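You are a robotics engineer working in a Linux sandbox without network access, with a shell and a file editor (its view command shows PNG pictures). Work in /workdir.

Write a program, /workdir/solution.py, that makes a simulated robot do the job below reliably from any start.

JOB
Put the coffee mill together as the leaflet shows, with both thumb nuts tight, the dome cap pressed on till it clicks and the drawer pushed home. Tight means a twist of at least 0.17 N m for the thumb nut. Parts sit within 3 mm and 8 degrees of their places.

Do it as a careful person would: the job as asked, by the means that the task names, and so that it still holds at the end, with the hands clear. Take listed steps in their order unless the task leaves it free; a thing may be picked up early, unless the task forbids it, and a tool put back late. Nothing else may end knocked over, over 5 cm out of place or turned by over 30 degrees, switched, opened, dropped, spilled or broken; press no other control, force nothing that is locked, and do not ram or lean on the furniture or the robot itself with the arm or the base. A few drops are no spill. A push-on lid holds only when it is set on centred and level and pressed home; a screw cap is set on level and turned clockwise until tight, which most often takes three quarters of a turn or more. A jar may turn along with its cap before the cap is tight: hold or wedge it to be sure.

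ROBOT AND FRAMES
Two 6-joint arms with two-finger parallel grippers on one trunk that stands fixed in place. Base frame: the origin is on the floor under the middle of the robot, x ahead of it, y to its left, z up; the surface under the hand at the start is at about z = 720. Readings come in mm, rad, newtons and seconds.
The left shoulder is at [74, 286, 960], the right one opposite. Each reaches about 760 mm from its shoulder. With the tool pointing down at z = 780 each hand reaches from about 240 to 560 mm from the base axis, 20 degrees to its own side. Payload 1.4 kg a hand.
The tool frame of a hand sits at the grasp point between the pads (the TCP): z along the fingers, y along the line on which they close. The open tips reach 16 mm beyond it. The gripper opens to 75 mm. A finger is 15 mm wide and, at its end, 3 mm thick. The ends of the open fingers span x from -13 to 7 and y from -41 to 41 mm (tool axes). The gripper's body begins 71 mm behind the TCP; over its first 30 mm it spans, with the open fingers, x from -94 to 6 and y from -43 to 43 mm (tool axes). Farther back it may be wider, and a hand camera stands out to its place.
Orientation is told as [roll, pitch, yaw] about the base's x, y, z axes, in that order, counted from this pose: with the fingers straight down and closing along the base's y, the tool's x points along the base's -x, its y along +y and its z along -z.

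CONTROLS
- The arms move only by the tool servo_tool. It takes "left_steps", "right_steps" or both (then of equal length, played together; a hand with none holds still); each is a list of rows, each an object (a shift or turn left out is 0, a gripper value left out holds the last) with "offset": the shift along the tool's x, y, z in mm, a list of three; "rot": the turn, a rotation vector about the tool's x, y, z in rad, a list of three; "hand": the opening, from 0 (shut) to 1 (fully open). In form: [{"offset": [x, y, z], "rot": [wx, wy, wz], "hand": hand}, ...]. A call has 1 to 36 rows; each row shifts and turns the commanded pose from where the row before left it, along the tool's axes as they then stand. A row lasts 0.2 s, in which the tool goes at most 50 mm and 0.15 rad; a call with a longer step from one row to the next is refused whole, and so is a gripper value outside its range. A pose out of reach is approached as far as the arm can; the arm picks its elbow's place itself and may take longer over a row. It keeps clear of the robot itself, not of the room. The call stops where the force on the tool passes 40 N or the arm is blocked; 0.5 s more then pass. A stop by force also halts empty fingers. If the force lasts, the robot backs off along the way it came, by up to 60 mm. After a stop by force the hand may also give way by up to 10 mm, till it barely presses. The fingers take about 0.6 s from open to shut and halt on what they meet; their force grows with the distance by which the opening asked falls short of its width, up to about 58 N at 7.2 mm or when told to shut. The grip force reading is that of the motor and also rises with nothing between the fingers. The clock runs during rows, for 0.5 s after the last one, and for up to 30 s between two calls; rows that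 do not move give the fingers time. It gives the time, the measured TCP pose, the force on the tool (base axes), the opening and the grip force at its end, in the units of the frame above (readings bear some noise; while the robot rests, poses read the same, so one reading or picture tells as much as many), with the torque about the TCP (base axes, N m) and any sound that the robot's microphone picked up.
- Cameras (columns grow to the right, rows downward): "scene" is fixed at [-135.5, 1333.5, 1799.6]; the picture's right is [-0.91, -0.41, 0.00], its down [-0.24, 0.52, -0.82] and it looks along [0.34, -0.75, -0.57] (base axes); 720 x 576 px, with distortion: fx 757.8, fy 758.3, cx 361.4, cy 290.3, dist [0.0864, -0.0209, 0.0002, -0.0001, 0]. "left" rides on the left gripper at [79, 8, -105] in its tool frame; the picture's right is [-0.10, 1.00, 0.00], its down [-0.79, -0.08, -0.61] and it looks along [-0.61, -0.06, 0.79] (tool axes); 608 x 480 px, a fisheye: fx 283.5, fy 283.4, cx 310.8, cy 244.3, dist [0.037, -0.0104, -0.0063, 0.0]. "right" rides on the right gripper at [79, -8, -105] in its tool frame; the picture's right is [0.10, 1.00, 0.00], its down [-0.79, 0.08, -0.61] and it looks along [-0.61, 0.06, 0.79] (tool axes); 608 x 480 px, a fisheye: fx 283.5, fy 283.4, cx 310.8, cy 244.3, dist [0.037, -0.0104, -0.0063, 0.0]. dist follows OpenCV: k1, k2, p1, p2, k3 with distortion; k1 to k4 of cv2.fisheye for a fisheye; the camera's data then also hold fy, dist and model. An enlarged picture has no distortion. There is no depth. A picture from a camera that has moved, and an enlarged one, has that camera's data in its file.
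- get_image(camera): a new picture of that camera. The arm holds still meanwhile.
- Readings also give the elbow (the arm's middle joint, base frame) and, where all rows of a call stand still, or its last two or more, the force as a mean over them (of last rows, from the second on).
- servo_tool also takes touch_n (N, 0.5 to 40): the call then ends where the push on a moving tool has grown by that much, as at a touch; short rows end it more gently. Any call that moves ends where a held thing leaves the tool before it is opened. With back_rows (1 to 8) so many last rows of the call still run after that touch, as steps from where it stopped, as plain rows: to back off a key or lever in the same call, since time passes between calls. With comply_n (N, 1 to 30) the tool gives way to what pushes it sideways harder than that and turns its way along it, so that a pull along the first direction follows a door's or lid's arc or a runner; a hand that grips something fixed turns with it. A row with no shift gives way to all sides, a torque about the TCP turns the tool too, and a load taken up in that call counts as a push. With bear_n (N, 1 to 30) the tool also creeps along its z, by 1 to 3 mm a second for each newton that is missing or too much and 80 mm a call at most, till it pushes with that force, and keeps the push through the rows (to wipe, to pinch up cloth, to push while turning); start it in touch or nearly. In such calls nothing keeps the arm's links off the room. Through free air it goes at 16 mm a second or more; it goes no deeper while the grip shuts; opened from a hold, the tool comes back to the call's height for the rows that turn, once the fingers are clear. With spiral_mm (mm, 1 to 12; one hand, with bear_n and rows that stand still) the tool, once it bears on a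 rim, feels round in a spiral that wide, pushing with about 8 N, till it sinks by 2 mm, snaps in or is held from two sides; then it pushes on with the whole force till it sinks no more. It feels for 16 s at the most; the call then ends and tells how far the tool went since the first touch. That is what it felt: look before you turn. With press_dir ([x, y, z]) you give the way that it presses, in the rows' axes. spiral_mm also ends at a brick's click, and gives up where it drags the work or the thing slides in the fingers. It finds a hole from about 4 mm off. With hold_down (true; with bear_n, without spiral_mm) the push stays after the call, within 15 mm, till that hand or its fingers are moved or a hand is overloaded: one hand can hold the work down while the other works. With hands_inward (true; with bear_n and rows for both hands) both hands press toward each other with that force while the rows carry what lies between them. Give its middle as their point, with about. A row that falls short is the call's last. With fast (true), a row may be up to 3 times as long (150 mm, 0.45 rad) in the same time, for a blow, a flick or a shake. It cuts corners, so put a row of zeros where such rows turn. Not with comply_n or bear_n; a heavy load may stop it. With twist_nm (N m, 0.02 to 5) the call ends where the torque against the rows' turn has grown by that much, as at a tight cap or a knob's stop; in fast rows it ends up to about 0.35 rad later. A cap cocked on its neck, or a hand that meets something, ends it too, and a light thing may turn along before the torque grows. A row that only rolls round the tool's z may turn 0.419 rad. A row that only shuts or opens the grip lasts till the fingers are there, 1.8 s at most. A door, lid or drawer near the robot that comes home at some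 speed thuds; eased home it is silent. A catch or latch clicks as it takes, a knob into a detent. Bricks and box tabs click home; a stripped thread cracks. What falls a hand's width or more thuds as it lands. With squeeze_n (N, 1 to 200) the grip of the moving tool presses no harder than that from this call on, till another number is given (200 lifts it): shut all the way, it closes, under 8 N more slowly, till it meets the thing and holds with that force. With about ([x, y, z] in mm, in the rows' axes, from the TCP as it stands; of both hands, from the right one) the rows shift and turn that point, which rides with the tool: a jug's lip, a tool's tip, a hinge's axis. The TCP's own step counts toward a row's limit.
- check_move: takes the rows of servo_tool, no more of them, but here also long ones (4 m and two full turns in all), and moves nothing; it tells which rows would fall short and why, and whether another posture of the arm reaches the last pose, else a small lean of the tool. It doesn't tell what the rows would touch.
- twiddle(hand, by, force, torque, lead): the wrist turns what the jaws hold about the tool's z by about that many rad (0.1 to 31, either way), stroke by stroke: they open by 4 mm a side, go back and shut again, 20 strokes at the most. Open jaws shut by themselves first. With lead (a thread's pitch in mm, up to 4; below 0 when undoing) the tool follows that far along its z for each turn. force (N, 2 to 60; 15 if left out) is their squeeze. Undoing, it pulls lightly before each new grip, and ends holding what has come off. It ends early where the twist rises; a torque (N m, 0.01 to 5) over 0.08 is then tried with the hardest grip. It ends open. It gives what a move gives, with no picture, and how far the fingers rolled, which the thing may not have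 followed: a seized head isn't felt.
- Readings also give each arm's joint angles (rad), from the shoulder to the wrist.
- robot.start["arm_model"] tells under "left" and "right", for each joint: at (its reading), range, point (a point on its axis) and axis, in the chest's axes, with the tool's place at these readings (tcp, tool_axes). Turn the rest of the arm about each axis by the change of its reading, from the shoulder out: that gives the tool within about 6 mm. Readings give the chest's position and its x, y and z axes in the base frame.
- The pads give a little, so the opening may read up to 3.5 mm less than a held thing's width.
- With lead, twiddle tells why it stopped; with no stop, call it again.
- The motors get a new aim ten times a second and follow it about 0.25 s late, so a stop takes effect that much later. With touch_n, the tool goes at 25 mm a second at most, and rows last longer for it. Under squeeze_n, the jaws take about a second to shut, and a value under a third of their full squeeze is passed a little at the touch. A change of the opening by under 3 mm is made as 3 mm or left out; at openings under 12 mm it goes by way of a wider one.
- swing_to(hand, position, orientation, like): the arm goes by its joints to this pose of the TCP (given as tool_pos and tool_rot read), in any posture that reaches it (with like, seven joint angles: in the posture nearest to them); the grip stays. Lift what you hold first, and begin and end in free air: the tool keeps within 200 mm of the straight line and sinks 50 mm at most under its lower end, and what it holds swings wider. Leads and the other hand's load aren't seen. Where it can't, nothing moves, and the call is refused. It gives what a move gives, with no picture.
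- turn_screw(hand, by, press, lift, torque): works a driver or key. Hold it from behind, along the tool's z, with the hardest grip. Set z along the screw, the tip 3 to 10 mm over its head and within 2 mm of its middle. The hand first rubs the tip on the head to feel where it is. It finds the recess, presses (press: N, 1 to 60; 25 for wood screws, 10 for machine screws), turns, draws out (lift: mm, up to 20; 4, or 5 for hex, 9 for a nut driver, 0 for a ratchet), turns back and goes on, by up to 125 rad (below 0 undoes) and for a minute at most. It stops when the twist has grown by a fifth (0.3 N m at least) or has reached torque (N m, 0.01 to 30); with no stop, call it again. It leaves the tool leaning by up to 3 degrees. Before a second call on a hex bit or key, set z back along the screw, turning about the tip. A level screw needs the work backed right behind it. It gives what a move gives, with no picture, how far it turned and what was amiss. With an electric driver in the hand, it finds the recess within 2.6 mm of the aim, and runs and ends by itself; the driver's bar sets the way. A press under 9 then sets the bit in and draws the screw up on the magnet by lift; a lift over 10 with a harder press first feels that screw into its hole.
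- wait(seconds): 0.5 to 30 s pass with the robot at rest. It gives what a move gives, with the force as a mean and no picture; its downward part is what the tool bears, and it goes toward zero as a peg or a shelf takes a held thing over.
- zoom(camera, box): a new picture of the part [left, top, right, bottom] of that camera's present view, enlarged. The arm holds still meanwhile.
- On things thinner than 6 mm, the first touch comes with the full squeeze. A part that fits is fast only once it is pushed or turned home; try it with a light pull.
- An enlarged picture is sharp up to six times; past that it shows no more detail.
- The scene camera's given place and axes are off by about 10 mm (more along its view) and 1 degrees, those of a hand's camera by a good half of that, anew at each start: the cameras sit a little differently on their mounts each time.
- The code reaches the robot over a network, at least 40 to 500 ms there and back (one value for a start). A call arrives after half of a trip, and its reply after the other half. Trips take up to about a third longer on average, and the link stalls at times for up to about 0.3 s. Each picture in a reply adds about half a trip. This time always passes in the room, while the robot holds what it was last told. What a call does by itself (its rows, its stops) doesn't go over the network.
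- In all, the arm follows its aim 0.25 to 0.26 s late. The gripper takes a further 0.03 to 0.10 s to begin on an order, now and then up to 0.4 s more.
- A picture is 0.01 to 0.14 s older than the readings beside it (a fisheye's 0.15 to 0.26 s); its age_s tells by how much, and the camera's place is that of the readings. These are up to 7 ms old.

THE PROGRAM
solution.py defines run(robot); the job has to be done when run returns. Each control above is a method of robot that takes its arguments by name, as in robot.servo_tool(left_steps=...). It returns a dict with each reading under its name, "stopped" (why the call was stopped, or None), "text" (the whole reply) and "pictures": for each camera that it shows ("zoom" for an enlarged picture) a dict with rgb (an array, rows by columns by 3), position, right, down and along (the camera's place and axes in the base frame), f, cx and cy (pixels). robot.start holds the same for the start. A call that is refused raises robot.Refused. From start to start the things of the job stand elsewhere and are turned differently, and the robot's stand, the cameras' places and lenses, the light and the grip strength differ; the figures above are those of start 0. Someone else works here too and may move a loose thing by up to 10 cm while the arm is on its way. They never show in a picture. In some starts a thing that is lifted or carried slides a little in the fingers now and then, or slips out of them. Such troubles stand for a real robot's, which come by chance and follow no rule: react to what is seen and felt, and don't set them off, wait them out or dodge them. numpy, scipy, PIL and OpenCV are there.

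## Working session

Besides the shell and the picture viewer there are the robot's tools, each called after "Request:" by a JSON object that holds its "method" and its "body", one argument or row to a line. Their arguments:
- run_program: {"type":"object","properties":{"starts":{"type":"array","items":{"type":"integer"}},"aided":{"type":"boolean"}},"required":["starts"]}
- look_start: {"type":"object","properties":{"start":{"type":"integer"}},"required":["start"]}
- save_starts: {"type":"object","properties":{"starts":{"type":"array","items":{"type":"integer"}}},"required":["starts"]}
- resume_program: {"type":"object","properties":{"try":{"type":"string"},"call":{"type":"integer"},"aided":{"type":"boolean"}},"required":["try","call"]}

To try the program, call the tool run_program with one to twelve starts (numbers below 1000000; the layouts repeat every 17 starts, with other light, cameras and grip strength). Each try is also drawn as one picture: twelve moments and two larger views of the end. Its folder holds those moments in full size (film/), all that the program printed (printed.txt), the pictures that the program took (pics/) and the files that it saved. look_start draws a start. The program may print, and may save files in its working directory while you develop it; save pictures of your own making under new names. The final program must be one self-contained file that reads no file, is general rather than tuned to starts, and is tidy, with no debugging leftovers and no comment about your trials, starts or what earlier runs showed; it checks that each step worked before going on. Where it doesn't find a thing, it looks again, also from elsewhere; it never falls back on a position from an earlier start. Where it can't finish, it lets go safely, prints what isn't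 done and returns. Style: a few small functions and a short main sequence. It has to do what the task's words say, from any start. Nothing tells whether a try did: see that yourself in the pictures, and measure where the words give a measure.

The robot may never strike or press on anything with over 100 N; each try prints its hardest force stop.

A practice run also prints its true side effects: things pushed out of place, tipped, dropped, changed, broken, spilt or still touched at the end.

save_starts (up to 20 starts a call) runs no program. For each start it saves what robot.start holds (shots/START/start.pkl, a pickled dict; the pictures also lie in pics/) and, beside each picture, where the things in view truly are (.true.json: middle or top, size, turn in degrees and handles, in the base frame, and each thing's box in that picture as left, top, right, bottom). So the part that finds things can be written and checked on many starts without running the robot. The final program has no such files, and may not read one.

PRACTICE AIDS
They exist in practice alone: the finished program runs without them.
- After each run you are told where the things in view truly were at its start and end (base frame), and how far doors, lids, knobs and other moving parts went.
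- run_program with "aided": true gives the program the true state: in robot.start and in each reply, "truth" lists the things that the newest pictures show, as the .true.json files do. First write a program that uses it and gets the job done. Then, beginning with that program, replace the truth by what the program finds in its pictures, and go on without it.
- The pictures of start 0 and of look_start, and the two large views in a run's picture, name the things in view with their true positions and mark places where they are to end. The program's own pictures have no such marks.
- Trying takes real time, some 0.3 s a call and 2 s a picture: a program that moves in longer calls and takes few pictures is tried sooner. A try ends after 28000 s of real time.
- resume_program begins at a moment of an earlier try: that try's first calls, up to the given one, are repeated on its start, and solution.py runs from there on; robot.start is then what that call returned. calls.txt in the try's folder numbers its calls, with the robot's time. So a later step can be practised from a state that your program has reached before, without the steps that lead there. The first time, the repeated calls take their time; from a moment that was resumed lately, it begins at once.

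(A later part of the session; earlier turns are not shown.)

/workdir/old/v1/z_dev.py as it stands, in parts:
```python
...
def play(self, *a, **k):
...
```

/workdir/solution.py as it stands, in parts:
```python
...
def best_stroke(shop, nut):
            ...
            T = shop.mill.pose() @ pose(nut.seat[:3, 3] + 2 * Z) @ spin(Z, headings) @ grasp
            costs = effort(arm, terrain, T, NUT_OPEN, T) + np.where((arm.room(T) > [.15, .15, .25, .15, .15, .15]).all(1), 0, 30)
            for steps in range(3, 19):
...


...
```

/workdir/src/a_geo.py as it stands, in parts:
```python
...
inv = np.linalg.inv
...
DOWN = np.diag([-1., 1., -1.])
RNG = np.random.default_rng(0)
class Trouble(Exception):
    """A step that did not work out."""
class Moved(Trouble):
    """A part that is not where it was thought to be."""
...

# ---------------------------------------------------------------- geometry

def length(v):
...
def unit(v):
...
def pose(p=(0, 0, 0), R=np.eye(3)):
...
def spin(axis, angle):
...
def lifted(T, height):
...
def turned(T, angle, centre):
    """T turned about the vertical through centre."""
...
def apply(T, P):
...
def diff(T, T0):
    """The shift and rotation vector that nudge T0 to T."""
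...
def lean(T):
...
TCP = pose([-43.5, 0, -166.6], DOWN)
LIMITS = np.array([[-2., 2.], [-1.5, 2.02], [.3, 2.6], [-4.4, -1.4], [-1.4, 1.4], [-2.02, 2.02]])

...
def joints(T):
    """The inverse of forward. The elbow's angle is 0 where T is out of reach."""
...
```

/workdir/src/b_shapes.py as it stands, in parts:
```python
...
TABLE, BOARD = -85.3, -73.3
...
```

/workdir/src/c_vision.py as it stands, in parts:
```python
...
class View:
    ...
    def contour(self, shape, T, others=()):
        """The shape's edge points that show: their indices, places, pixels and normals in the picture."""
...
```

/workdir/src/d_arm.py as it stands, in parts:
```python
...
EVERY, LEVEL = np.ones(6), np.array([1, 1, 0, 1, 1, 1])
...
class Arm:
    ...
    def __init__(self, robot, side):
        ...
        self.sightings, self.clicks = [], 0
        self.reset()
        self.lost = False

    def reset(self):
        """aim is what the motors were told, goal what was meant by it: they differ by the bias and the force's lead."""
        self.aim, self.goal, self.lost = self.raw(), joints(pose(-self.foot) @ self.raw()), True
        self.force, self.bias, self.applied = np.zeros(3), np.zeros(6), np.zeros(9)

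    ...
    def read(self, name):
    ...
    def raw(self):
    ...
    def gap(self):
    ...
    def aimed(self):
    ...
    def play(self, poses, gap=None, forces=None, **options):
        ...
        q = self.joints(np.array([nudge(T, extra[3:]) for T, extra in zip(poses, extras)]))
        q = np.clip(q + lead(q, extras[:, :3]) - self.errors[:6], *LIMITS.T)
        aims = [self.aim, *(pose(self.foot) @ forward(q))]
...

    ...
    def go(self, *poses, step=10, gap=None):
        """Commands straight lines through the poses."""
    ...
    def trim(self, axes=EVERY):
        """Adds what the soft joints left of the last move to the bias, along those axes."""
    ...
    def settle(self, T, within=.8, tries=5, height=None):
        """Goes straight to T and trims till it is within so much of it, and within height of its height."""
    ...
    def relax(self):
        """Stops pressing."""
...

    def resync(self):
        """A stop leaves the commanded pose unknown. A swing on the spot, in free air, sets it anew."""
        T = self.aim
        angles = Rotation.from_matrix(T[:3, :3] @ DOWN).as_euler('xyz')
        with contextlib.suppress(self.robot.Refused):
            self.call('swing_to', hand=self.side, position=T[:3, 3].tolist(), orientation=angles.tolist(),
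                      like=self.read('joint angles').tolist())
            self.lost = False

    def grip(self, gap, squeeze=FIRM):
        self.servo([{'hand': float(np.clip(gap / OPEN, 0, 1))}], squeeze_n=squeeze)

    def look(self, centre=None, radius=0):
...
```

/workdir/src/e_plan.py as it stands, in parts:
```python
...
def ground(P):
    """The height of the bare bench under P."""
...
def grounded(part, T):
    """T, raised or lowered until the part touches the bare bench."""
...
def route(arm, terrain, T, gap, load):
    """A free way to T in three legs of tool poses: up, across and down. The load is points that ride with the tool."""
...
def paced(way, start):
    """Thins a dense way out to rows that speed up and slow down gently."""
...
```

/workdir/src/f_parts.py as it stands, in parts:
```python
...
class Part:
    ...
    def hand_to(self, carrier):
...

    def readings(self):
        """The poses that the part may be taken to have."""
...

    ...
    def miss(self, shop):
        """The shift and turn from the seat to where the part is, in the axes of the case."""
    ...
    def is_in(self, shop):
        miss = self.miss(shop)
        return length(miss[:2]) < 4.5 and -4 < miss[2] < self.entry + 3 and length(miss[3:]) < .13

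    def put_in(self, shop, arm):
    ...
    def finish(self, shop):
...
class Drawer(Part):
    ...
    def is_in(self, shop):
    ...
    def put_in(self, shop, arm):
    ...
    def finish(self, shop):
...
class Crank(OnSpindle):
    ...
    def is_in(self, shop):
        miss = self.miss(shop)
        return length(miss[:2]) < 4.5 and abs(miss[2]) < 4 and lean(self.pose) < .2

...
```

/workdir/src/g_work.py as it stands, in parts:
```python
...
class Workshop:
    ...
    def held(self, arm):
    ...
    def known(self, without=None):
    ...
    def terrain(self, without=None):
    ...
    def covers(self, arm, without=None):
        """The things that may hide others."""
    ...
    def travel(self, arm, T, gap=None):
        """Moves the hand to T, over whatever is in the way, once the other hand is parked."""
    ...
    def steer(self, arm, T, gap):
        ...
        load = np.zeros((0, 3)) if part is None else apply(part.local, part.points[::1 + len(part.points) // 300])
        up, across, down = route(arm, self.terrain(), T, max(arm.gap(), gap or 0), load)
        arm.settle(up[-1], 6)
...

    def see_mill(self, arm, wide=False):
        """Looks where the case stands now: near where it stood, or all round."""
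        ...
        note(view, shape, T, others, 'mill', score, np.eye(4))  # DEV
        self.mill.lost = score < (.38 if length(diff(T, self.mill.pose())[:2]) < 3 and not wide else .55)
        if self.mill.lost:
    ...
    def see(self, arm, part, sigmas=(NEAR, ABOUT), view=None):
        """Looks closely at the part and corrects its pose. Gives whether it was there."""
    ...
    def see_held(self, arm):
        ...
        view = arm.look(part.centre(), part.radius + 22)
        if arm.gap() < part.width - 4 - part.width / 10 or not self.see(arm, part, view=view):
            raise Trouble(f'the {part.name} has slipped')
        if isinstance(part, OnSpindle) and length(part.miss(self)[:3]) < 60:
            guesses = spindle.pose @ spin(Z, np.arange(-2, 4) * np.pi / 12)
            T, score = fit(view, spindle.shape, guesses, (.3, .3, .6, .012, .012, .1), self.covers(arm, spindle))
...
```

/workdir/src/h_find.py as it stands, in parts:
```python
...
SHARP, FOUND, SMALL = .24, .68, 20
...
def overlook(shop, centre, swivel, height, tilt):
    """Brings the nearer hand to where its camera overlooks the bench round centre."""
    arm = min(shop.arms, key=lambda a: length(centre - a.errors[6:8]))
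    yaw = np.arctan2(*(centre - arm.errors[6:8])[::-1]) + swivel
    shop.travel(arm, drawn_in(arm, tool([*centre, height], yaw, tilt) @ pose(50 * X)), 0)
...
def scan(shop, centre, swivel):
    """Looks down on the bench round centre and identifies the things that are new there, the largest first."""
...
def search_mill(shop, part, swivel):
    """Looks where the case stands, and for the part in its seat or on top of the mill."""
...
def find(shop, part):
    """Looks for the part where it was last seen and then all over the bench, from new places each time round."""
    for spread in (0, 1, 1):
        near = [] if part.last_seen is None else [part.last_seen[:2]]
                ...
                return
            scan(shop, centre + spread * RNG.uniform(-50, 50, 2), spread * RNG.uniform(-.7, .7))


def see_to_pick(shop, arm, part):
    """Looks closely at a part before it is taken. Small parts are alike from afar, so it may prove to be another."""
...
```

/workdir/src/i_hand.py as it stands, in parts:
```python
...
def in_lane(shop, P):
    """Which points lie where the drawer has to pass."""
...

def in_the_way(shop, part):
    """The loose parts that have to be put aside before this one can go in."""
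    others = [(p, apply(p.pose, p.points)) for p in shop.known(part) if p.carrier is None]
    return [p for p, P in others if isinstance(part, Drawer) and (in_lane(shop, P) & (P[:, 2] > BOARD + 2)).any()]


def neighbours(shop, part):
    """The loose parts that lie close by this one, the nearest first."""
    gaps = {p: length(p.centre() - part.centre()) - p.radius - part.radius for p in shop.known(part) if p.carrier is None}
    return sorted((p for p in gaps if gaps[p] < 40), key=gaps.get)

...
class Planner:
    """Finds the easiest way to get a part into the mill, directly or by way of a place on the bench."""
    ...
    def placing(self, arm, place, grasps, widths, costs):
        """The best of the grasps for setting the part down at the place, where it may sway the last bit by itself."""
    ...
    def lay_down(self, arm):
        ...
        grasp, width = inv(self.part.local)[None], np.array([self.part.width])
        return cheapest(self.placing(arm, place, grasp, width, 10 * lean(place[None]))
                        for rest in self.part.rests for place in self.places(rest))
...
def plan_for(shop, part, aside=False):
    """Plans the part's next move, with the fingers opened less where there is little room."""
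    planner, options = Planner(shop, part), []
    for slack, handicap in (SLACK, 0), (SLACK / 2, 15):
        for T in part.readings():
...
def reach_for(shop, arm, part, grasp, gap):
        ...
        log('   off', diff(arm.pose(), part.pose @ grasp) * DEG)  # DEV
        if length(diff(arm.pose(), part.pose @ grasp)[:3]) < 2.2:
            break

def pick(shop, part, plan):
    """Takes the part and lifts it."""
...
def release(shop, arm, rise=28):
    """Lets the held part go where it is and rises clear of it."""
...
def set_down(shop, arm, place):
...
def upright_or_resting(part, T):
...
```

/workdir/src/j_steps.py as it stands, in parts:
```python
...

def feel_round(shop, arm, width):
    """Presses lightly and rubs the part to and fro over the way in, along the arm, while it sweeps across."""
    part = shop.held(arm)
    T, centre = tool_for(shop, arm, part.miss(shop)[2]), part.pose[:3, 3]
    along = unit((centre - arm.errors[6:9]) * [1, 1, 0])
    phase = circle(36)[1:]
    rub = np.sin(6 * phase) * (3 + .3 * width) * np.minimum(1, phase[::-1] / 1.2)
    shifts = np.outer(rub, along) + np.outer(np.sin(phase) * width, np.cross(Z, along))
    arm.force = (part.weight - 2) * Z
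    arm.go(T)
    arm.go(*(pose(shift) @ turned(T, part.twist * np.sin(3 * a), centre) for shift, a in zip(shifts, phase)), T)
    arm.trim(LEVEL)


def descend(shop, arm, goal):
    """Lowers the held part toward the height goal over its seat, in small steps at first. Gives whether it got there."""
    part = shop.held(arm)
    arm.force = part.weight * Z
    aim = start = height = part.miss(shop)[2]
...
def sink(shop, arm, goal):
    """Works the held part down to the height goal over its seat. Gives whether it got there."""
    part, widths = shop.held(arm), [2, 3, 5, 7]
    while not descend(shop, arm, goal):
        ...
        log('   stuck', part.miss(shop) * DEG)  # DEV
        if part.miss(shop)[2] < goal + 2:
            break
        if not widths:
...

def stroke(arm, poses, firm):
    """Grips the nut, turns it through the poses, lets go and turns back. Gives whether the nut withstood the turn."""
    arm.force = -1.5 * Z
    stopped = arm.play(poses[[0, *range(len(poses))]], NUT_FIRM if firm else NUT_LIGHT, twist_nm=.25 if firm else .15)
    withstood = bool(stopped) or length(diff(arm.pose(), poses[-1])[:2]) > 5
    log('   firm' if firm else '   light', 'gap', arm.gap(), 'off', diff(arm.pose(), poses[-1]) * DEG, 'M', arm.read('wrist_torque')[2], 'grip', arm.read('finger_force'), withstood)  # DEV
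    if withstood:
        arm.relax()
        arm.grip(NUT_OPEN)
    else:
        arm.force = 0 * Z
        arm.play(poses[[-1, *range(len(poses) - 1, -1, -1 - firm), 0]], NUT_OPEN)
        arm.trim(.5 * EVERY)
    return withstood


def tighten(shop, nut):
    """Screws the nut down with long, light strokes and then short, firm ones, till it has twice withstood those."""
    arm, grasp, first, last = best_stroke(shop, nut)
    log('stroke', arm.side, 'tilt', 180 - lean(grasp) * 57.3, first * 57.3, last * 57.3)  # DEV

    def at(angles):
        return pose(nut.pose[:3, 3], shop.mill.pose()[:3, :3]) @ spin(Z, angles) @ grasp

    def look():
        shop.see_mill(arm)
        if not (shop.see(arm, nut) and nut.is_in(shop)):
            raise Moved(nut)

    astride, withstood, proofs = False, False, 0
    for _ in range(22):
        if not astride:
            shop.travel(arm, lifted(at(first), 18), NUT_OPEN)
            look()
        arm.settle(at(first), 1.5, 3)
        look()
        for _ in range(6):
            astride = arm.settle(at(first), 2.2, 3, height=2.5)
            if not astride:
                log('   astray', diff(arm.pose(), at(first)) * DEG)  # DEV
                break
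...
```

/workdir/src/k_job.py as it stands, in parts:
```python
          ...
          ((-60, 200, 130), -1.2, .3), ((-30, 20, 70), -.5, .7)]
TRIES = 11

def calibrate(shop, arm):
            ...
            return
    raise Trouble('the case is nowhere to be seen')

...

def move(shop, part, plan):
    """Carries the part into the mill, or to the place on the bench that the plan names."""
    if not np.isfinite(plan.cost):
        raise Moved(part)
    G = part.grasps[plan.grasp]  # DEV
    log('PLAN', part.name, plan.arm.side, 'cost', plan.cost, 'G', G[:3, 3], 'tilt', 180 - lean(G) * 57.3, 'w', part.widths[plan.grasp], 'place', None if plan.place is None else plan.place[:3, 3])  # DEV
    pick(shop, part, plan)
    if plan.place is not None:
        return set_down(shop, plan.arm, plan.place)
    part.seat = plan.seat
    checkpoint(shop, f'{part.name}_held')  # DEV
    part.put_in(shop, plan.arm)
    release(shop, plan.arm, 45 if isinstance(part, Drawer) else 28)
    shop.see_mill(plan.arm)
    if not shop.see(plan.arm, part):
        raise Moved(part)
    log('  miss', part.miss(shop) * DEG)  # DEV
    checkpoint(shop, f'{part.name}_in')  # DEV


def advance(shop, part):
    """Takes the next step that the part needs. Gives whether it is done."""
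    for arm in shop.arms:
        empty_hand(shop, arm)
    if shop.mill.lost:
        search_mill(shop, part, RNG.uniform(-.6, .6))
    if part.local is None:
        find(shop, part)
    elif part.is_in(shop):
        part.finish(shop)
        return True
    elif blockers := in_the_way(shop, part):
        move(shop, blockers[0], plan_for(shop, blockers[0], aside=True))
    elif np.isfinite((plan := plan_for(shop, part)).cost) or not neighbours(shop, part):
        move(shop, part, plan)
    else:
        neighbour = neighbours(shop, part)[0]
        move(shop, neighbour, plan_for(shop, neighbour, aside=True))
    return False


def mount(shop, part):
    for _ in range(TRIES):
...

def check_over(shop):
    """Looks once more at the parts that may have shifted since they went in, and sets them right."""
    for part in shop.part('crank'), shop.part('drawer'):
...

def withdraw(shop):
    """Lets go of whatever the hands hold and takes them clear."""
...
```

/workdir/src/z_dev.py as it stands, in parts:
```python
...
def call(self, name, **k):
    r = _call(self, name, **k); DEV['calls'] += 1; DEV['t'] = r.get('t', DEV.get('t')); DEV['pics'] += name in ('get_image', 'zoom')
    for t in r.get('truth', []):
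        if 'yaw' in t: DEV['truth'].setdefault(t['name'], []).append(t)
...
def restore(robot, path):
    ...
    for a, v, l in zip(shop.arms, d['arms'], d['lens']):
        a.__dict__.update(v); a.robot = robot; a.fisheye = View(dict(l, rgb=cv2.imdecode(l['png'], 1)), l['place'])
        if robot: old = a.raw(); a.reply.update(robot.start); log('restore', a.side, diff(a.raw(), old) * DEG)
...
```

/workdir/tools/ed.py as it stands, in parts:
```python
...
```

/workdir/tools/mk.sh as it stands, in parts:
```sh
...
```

```bash
cd /workdir; cat > /tmp/e.py <<'E'
exec(open('/workdir/tools/ed.py').read())
sub('a_geo', "LIMITS = np.array([[-2., 2.], [-1.5, 2.02], [.3, 2.6], [-4.4, -1.4], [-1.4, 1.4], [-2.02, 2.02]])",
"""STOPS = np.array([[-2.5, 2.5], [-1.5, 2.03], [.1, 2.75], [-4.41, -1.39], [-1.5, 1.5], [-2.03, 2.03]])
LIMITS = np.array([[-2., 2.], [-1.5, 2.02], [.44, 2.55], [-4.4, -1.4], [-1.4, 1.4], [-2.02, 2.02]])""")
sub('d_arm', "self.errors[:6], *LIMITS.T)", "self.errors[:6], *STOPS.T)")
sub('d_arm', """        self.reset()
        self.lost = False
""", """        self.reset()
""")
sub('d_arm', "        self.aim, self.goal, self.lost = self.raw(), joints(pose(-self.foot) @ self.raw()), True\n", "        self.aim, self.goal = self.raw(), joints(pose(-self.foot) @ self.raw())\n")
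between_('d_arm', '    def resync(self):', '    def grip(', '''    def resync(self):
        """A stop or a row that fell short leaves the commanded pose unknown. A swing on the spot, in free air, sets it anew."""
        angles = Rotation.from_matrix(self.aim[:3, :3] @ DOWN).as_euler('xyz')
        with contextlib.suppress(self.robot.Refused):
            self.call('swing_to', hand=self.side, position=self.aim[:3, 3].tolist(), orientation=angles.tolist(),
                      like=self.read('joint angles').tolist())

    def on_track(self):
        error = diff(self.pose(), self.aimed())
        return length(error[:2]) < 16 and abs(error[2]) < 30 and length(error[3:]) < .1

''')
between_('g_work', "        up, across, down = route(", "    def see_mill(", '''        for _ in range(2):
            up, across, down = route(arm, self.terrain(), T, max(arm.gap(), gap or 0), load)
            arm.settle(up[-1], 6, 3)
            arm.resync()
            arm.settle(up[-1], 8, 3)
            arm.bias = np.zeros(6)
            if arm.play(paced(across, arm.aimed()) + paced(down, across[-1]) * (len(down) > 1), gap):
                raise Trouble('the hand was stopped on its way')
            if arm.on_track():
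                return
            log('   OFF TRACK', arm.side, diff(arm.pose(), arm.aimed()) * DEG, T[:3, 3])  # DEV
            arm.reset()
        raise Trouble('the hand does not get there')

''')
sub('g_work', "length(diff(T, self.mill.pose())[:2]) < 3 and", "length(diff(T, self.mill.pose())[:2]) < 6 and")
between_('g_work', "        if arm.gap() < part.width - 4", "            guesses = spindle", '''        hidden = len(view.contour(part.shape, part.pose, self.covers(arm, part))[0]) < part.shape.least
        if arm.gap() < part.width - 4 - part.width / 10 or not (hidden or self.see(arm, part, view=view)):
            raise Trouble(f'the {part.name} has slipped')
        if isinstance(part, OnSpindle) and length(part.miss(self)[:3]) < 60 and part.miss(self)[2] > part.halts[0] - 3:
''')
# parts
sub('f_parts', "-4 < miss[2] < self.entry + 3 and", "-5 < miss[2] < max(6, self.entry + 3) and")
sub('f_parts', "length(miss[:2]) < 4.5 and abs(miss[2]) < 4 and", "length(miss[:2]) < 4.5 and abs(miss[2]) < 6 and")
sub('f_parts', '''    def readings(self):''', '''    def shun(self, grasp):
        """Makes the grasps like one that has failed less attractive."""
        D = inv(self.grasps[grasp]) @ self.grasps
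        self.flaws += 2 * ((length(D[:, :3, 3]) < 12) & (np.trace(D[:, :3, :3], 0, 1, 2) > 2.75))

    def readings(self):''')
# find
sub('h_find', "    yaw = np.arctan2(*(centre - arm", "    centre = np.maximum(centre, [arm.errors[6] + 275, -np.inf])\n    yaw = np.arctan2(*(centre - arm")
sub('h_find', '''            scan(shop, centre + spread * RNG.uniform(-50, 50, 2), spread * RNG.uniform(-.7, .7))
''', '''            scan(shop, centre + spread * RNG.uniform(-50, 50, 2), spread * RNG.uniform(-.7, .7))
    if part.local is None:
        raise Lost(f'the {part.name} is nowhere to be seen')
''')
sub('h_find', "for spread in (0, 1, 1):", "for spread in (0, 1, 1, 1):")
sub('a_geo', '''# ---------------------------------------------------------------- geometry''', '''class Lost(Exception):
    """Something without which the job cannot go on."""


# ---------------------------------------------------------------- geometry''')
# hand
between_('i_hand', "def in_the_way(", "def neighbours(", '''def in_the_way(shop, part):
    """The other loose parts that lie in the drawer's lane, or so near the case that the growing mill would shut them in."""
    def blocks(P):
        near = np.abs(apply(inv(shop.mill.pose()), P)[:, :2]).max(1).min() < 92
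        return near and P[:, 2].min() < BOARD + 8 or isinstance(part, Drawer) and (in_lane(shop, P) & (P[:, 2] > BOARD + 2)).any()

    return [p for p in shop.known(part) if p.carrier is None and blocks(apply(p.pose, p.points))]


''')
sub('i_hand', "self.placing(arm, place, grasp, width, 10 * lean(place[None]))", "self.placing(arm, lifted(place, 8), grasp, width, 10 * lean(place[None]))")
sub('i_hand', '''    planner, options = Planner(shop, part), []
''', '''    flat = grounded(part, upright_or_resting(part, part.pose))
    shift, level = diff(flat, part.pose), np.ptp(ground(apply(flat, 1.2 * part.points))) == 0
    if part.radius < SMALL and level and length(shift[:3]) < 9 and length(shift[3:]) < .29:
        part.pose = flat
    planner, options = Planner(shop, part), []
''')
between_('i_hand', "        if length(diff(arm.pose(), part.pose @ grasp)[:3]) < 2.2:", "def pick(", '''        off = length(diff(arm.pose(), part.pose @ grasp)[:3])
        if off < 2.2:
            break
    if off > 5:
        raise Trouble(f'the hand does not get round the {part.name}')


''')
# steps
between_('j_steps', "def feel_round(", "def descend(", '''def feel_round(shop, arm, width):
    """Presses lightly and rubs the part to and fro over the way in, along the arm, while it sweeps across, till it sinks."""
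    part = shop.held(arm)
    height, centre, rows = part.miss(shop)[2], part.pose[:3, 3], np.arange(1, 73)
    T, along = tool_for(shop, arm, height), unit((centre - arm.errors[6:9]) * [1, 1, 0])
    rub, sweep = np.sin(rows * np.pi / 3) * (3 + .3 * width), np.interp(rows, [0, 18, 54, 72], [0, width, -width, 0])
    poses = pose(np.outer(rub, along) + np.outer(sweep, np.cross(Z, along))) @ turned(T, part.twist * np.sin(rows * np.pi / 6), centre)
    arm.force = (part.weight - 2) * Z
    arm.go(T)
    for some in np.split(poses, 4):
        arm.go(*some)
        if part.miss(shop)[2] < height - 4:
            break
    arm.go(*(pose(shift * along) @ T for shift in (2, 0, -1.5, 0, 1, 0)))
    arm.trim(LEVEL)


''')
sub('j_steps', "[2, 3, 5, 7]", "[3, 4.5, 6, 7]")
sub('j_steps', "        if part.miss(shop)[2] < goal + 2:\n", "        if part.miss(shop)[2] < goal + (2 if len(widths) == 4 else 4.5):\n")
between_('j_steps', "def stroke(", None, '''def stroke(arm, poses, firm):
    """Grips the nut, turns it through the poses, lets go and turns back. Gives the twist that it met, and why it stopped early."""
    limit, arm.force = .25 if firm else .15, -1.5 * Z
    stopped = arm.play(poses[[0, *range(len(poses))]], NUT_FIRM if firm else NUT_LIGHT, twist_nm=limit)
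    twist = limit + .13 if 'torque' in (stopped or '') else arm.read('wrist_torque')[2]
    log('   firm' if firm else '   light', 'gap', arm.gap(), 'off', diff(arm.pose(), poses[-1]) * DEG, 'M', twist, 'grip', arm.read('finger_force'))  # DEV
    if stopped:
        arm.relax()
        arm.grip(NUT_OPEN)
    else:
        arm.force = 0 * Z
        arm.play(poses[[-1, *range(len(poses) - 1, -1, -1 - firm), 0]], NUT_OPEN)
        arm.trim(.5 * EVERY)
    return twist, stopped


def tighten(shop, nut):
    """Screws the nut down with long, light strokes and then short, firm ones, till several of those have met a high twist."""
    arm, grasp, first, last = best_stroke(shop, nut)
    log('stroke', arm.side, 'tilt', 180 - lean(grasp) * 57.3, first * 57.3, last * 57.3)  # DEV

    def at(angles):
        return pose(nut.pose[:3, 3], shop.mill.pose()[:3, :3]) @ spin(Z, angles) @ grasp

    def look():
        shop.see_mill(arm)
        if not (shop.see(arm, nut) and nut.is_in(shop)):
            raise Moved(nut)

    astride, firm, proof, twists = False, False, 0, [.09]
    for _ in range(22):
        if not astride:
            shop.travel(arm, lifted(at(first), 18), NUT_OPEN)
            look()
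        arm.settle(at(first), 1.5, 3)
        look()
        for _ in range(6):
            astride = arm.settle(at(first), 2.2, 3, height=2.5)
            if not astride:
                log('   astray', diff(arm.pose(), at(first)) * DEG)  # DEV
                break
            firm = firm or proof > 0 or nut.miss(shop)[2] < 2.4
            angle = min(first - last, RNG.uniform(.25, .5) if proof else RNG.uniform(.5, .75) if firm else 2)
            twist, stopped = stroke(arm, at(np.linspace(first, first - angle, 2 + int(angle / (.08 if firm else .13)))), firm)
            rise = twist - min(.13, np.median(twists))
            if nut.miss(shop)[2] < 4.5:
                proof += max(int(rise > .14) + int(rise > .28), bool(stopped and proof))
            twists.append(twist)
            astride = not stopped
            if stopped or proof >= 3:
                break
            nut.pose = lifted(nut.pose, -np.clip(nut.miss(shop)[2], 0, PITCH * angle / 2 / np.pi))
        if proof >= 3:
            break
    arm.settle(lifted(arm.pose(), 25), 5)
    look()
    if proof < 3 or nut.miss(shop)[2] > 4.5:
        raise Trouble('the nut is not down')
''')
# job
sub('k_job', "TRIES = 11", "TRIES = 14")
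sub('k_job', "    raise Trouble('the case is nowhere to be seen')", "    raise Lost('the case is nowhere to be seen')")
between_('k_job', "def move(", "def mount(", '''def move(shop, part, plan):
    """Carries the part into the mill, or to the place on the bench that the plan names."""
    G = part.grasps[plan.grasp]  # DEV
    log('PLAN', part.name, plan.arm.side, 'cost', plan.cost, 'G', G[:3, 3], 'tilt', 180 - lean(G) * 57.3, 'w', part.widths[plan.grasp], 'place', None if plan.place is None else plan.place[:3, 3])  # DEV
    try:
        pick(shop, part, plan)
        if plan.place is not None:
            return set_down(shop, plan.arm, plan.place)
        part.seat = plan.seat
        checkpoint(shop, f'{part.name}_held')  # DEV
        part.put_in(shop, plan.arm)
    except Trouble:
        part.shun(plan.grasp)
        raise
    release(shop, plan.arm, 45 if isinstance(part, Drawer) else 28)
    shop.see_mill(plan.arm)
    if not shop.see(plan.arm, part):
        raise Moved(part)
    log('  miss', part.miss(shop) * DEG)  # DEV
    checkpoint(shop, f'{part.name}_in')  # DEV


def advance(shop, part):
    """Takes the next step that the part needs. Gives whether it is done."""
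    for arm in shop.arms:
        empty_hand(shop, arm)
    if shop.mill.lost:
        search_mill(shop, part, RNG.uniform(-.6, .6))
    if part.local is None:
        find(shop, part)
    if part.is_in(shop):
        part.finish(shop)
        return True
    for other in [*in_the_way(shop, part), part, *neighbours(shop, part)]:
        plan = plan_for(shop, other, aside=other is not part)
        if np.isfinite(plan.cost):
            move(shop, other, plan)
            return False
        log('NO PLAN', other.name, other.pose[:3, 3], lean(other.pose) * 57.3)  # DEV
    raise Moved(part)


''')
between_('k_job', "def check_over(", "def withdraw(", '''def check_over(shop, part):
    """Looks once more at a part that may have shifted since it went in, and sets it right."""
    for k in range(4):
        try:
            arm = overlook(shop, part.centre()[:2] - [40, 0], k * RNG.uniform(-.2, .2), part.centre()[2] + 110, .5)
            shop.see_mill(arm, wide=k > 0)
            if not shop.see(arm, part):
                raise Moved(part)
            log('  final', part.name, part.miss(shop) * DEG)  # DEV
            return part.finish(shop)
        except Trouble as trouble:
            print(f'Checking again: {trouble}.')
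    part.hand_to(None)


''')
sub('k_job', '''            check_over(shop)
    except Trouble as trouble:''', '''            for name in 'crank', 'drawer':
                check_over(shop, shop.part(name))
    except (Trouble, Lost) as trouble:''')
sub('z_dev', "    for t in r.get('truth', []):", "    if DEV['t'] > 3200: raise RuntimeError('dev cutoff')\n    for t in r.get('truth', []):")
E
python /tmp/e.py; sed -i "s/a.__dict__.update(v); a.robot/a.__dict__.update(v); a.robot/" src/z_dev.py; export OMP_NUM_THREADS=1; (python tools/plans.py runs/031_start{1,4,8,9,10}/cp_found.pkl > /tmp/p1.txt 2>&1 &  python tools/plans.py runs/031_start{11,12,13,15,16}/cp_found.pkl > /tmp/p2.txt 2>&1; wait); cat /tmp/p1.txt /tmp/p2.txt
```

```text
031_start1 drawer [aside bush 5] l6 | bush l3 | burr r2 | spindle l0 | hopper l3 | nut r2 (r t60 90..35) | nut r1 (l t24 10..-80) | collar r4 | crank r4 aim4 aim4 | cap r3 29s
031_start4 drawer [aside bush 7] l1 | bush r4 | burr r2 | spindle r0 | hopper r4 | nut r2 (r t60 80..35) | nut r1 (l t24 10..-80) | collar r3 | crank r4 aim4 aim4 | cap r2 27s
031_start8 drawer [aside bush 8] l1>lean0 r1 | bush r4 | burr r3 | spindle r1 | hopper r4 | nut r3 (r t60 70..30) | nut r1 (l t36 5..-85) | collar r3 | crank r5 aim4 aim5 | cap r2 47s
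031_start9 drawer l1 | bush r4 | burr r2 | spindle r0 | hopper r4 | nut r2 (r t48 80..35) | nut r1 (l t24 10..-80) | collar r3 | crank r4 aim4 aim4 | cap r2 12s
031_start10 drawer l1 | bush r3 | burr r2 | spindle r0 | hopper r4 | nut r1 (r t48 85..35) | nut r1 (l t24 10..-80) | collar r6 | crank r4 aim4 aim4 | cap r5 13s
031_start11 drawer [aside bush 6] [aside cap 1] l1 | bush r3 | burr r2 | spindle r0 | hopper r3 | nut r1 (r t42 75..35) | nut r1 (l t30 15..-75) | collar r1 | crank r6 aim4 aim4 | cap r1 45s
031_start12 drawer [aside bush 5] l1 | bush r4 | burr r2 | spindle r0 | hopper r4 | nut r2 (r t48 80..35) | nut r1 (l t24 10..-80) | collar r1 | crank r7 aim4 aim4 | cap r2 29s
031_start13 drawer l5 | bush r4 | burr r3 | spindle r0 | hopper r4 | nut r2 (r t48 80..35) | nut r1 (l t24 10..-80) | collar r4 | crank l12>lean0 r4 aim4 aim4 | cap r2 26s
031_start15 drawer [aside hopper 4] l5 | bush l4 | burr r4 | spindle r2 | hopper l5 | nut r4 (r t60 65..30) | nut r3 (l t24 10..-80) | collar l4 | crank r6 aim5 aim5 | cap l5 18s
031_start16 drawer [aside cap 8] l1 | bush l4 | burr r4 | spindle l1 | hopper l4 | nut r5 (r t60 65..30) | nut r3 (l t30 20..-70) | collar l6 | crank r9 aim5 aim6 | cap l4 29s
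```

```bash
cd /workdir; cat > /tmp/e.py <<'E'
exec(open('/workdir/tools/ed.py').read())
sub('j_steps', "[.15, .15, .25, .15, .15, .15]", "[.15, .15, .12, .15, .15, .15]")
between_('i_hand', "def in_the_way(", "def neighbours(", '''def in_the_way(shop, part):
    """The other loose parts that lie in the drawer's lane, and small ones that the growing mill would shut in."""
    def blocks(other):
        P = apply(other.pose, other.points)
        by_the_case = np.abs(apply(inv(shop.mill.pose()), other.centre())[:2]).max() < 100 and P[:, 2].min() < BOARD + 8
        return other.radius < SMALL and by_the_case or isinstance(part, Drawer) and (in_lane(shop, P) & (P[:, 2] > BOARD + 2)).any()

    return [p for p in shop.known(part) if p.carrier is None and blocks(p)]


''')
E
python /tmp/e.py; : > /tmp/m.py; tools/mk.sh /tmp/m.py; python -m pyflakes solution.py 2>/dev/null | head; export OMP_NUM_THREADS=1; python tools/plans.py runs/031_start{15,16}/cp_found.pkl; grep -n "\.lost" src/*.py
```

```text
031_start15 drawer l5 | bush l4 | burr r4 | spindle r2 | hopper l5 | nut r4 (r t60 70..30) | nut r3 (l t24 10..-80) | collar l4 | crank r6 aim5 aim5 | cap l5 9s
031_start16 drawer [aside cap 8] l1 | bush l4 | burr r4 | spindle l1 | hopper l4 | nut r5 (r t60 65..30) | nut r3 (l t30 20..-70) | collar l6 | crank r9 aim5 aim6 | cap r5 26s
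src/g_work.py:13:        self.place, self.shape, self.lost = np.eye(4), Shape(CASE, 50), False
src/g_work.py:90:        self.mill.lost = score < (.38 if length(diff(T, self.mill.pose())[:2]) < 6 and not wide else .55)
src/g_work.py:91:        if self.mill.lost:
src/k_job.py:80:    if shop.mill.lost:
```

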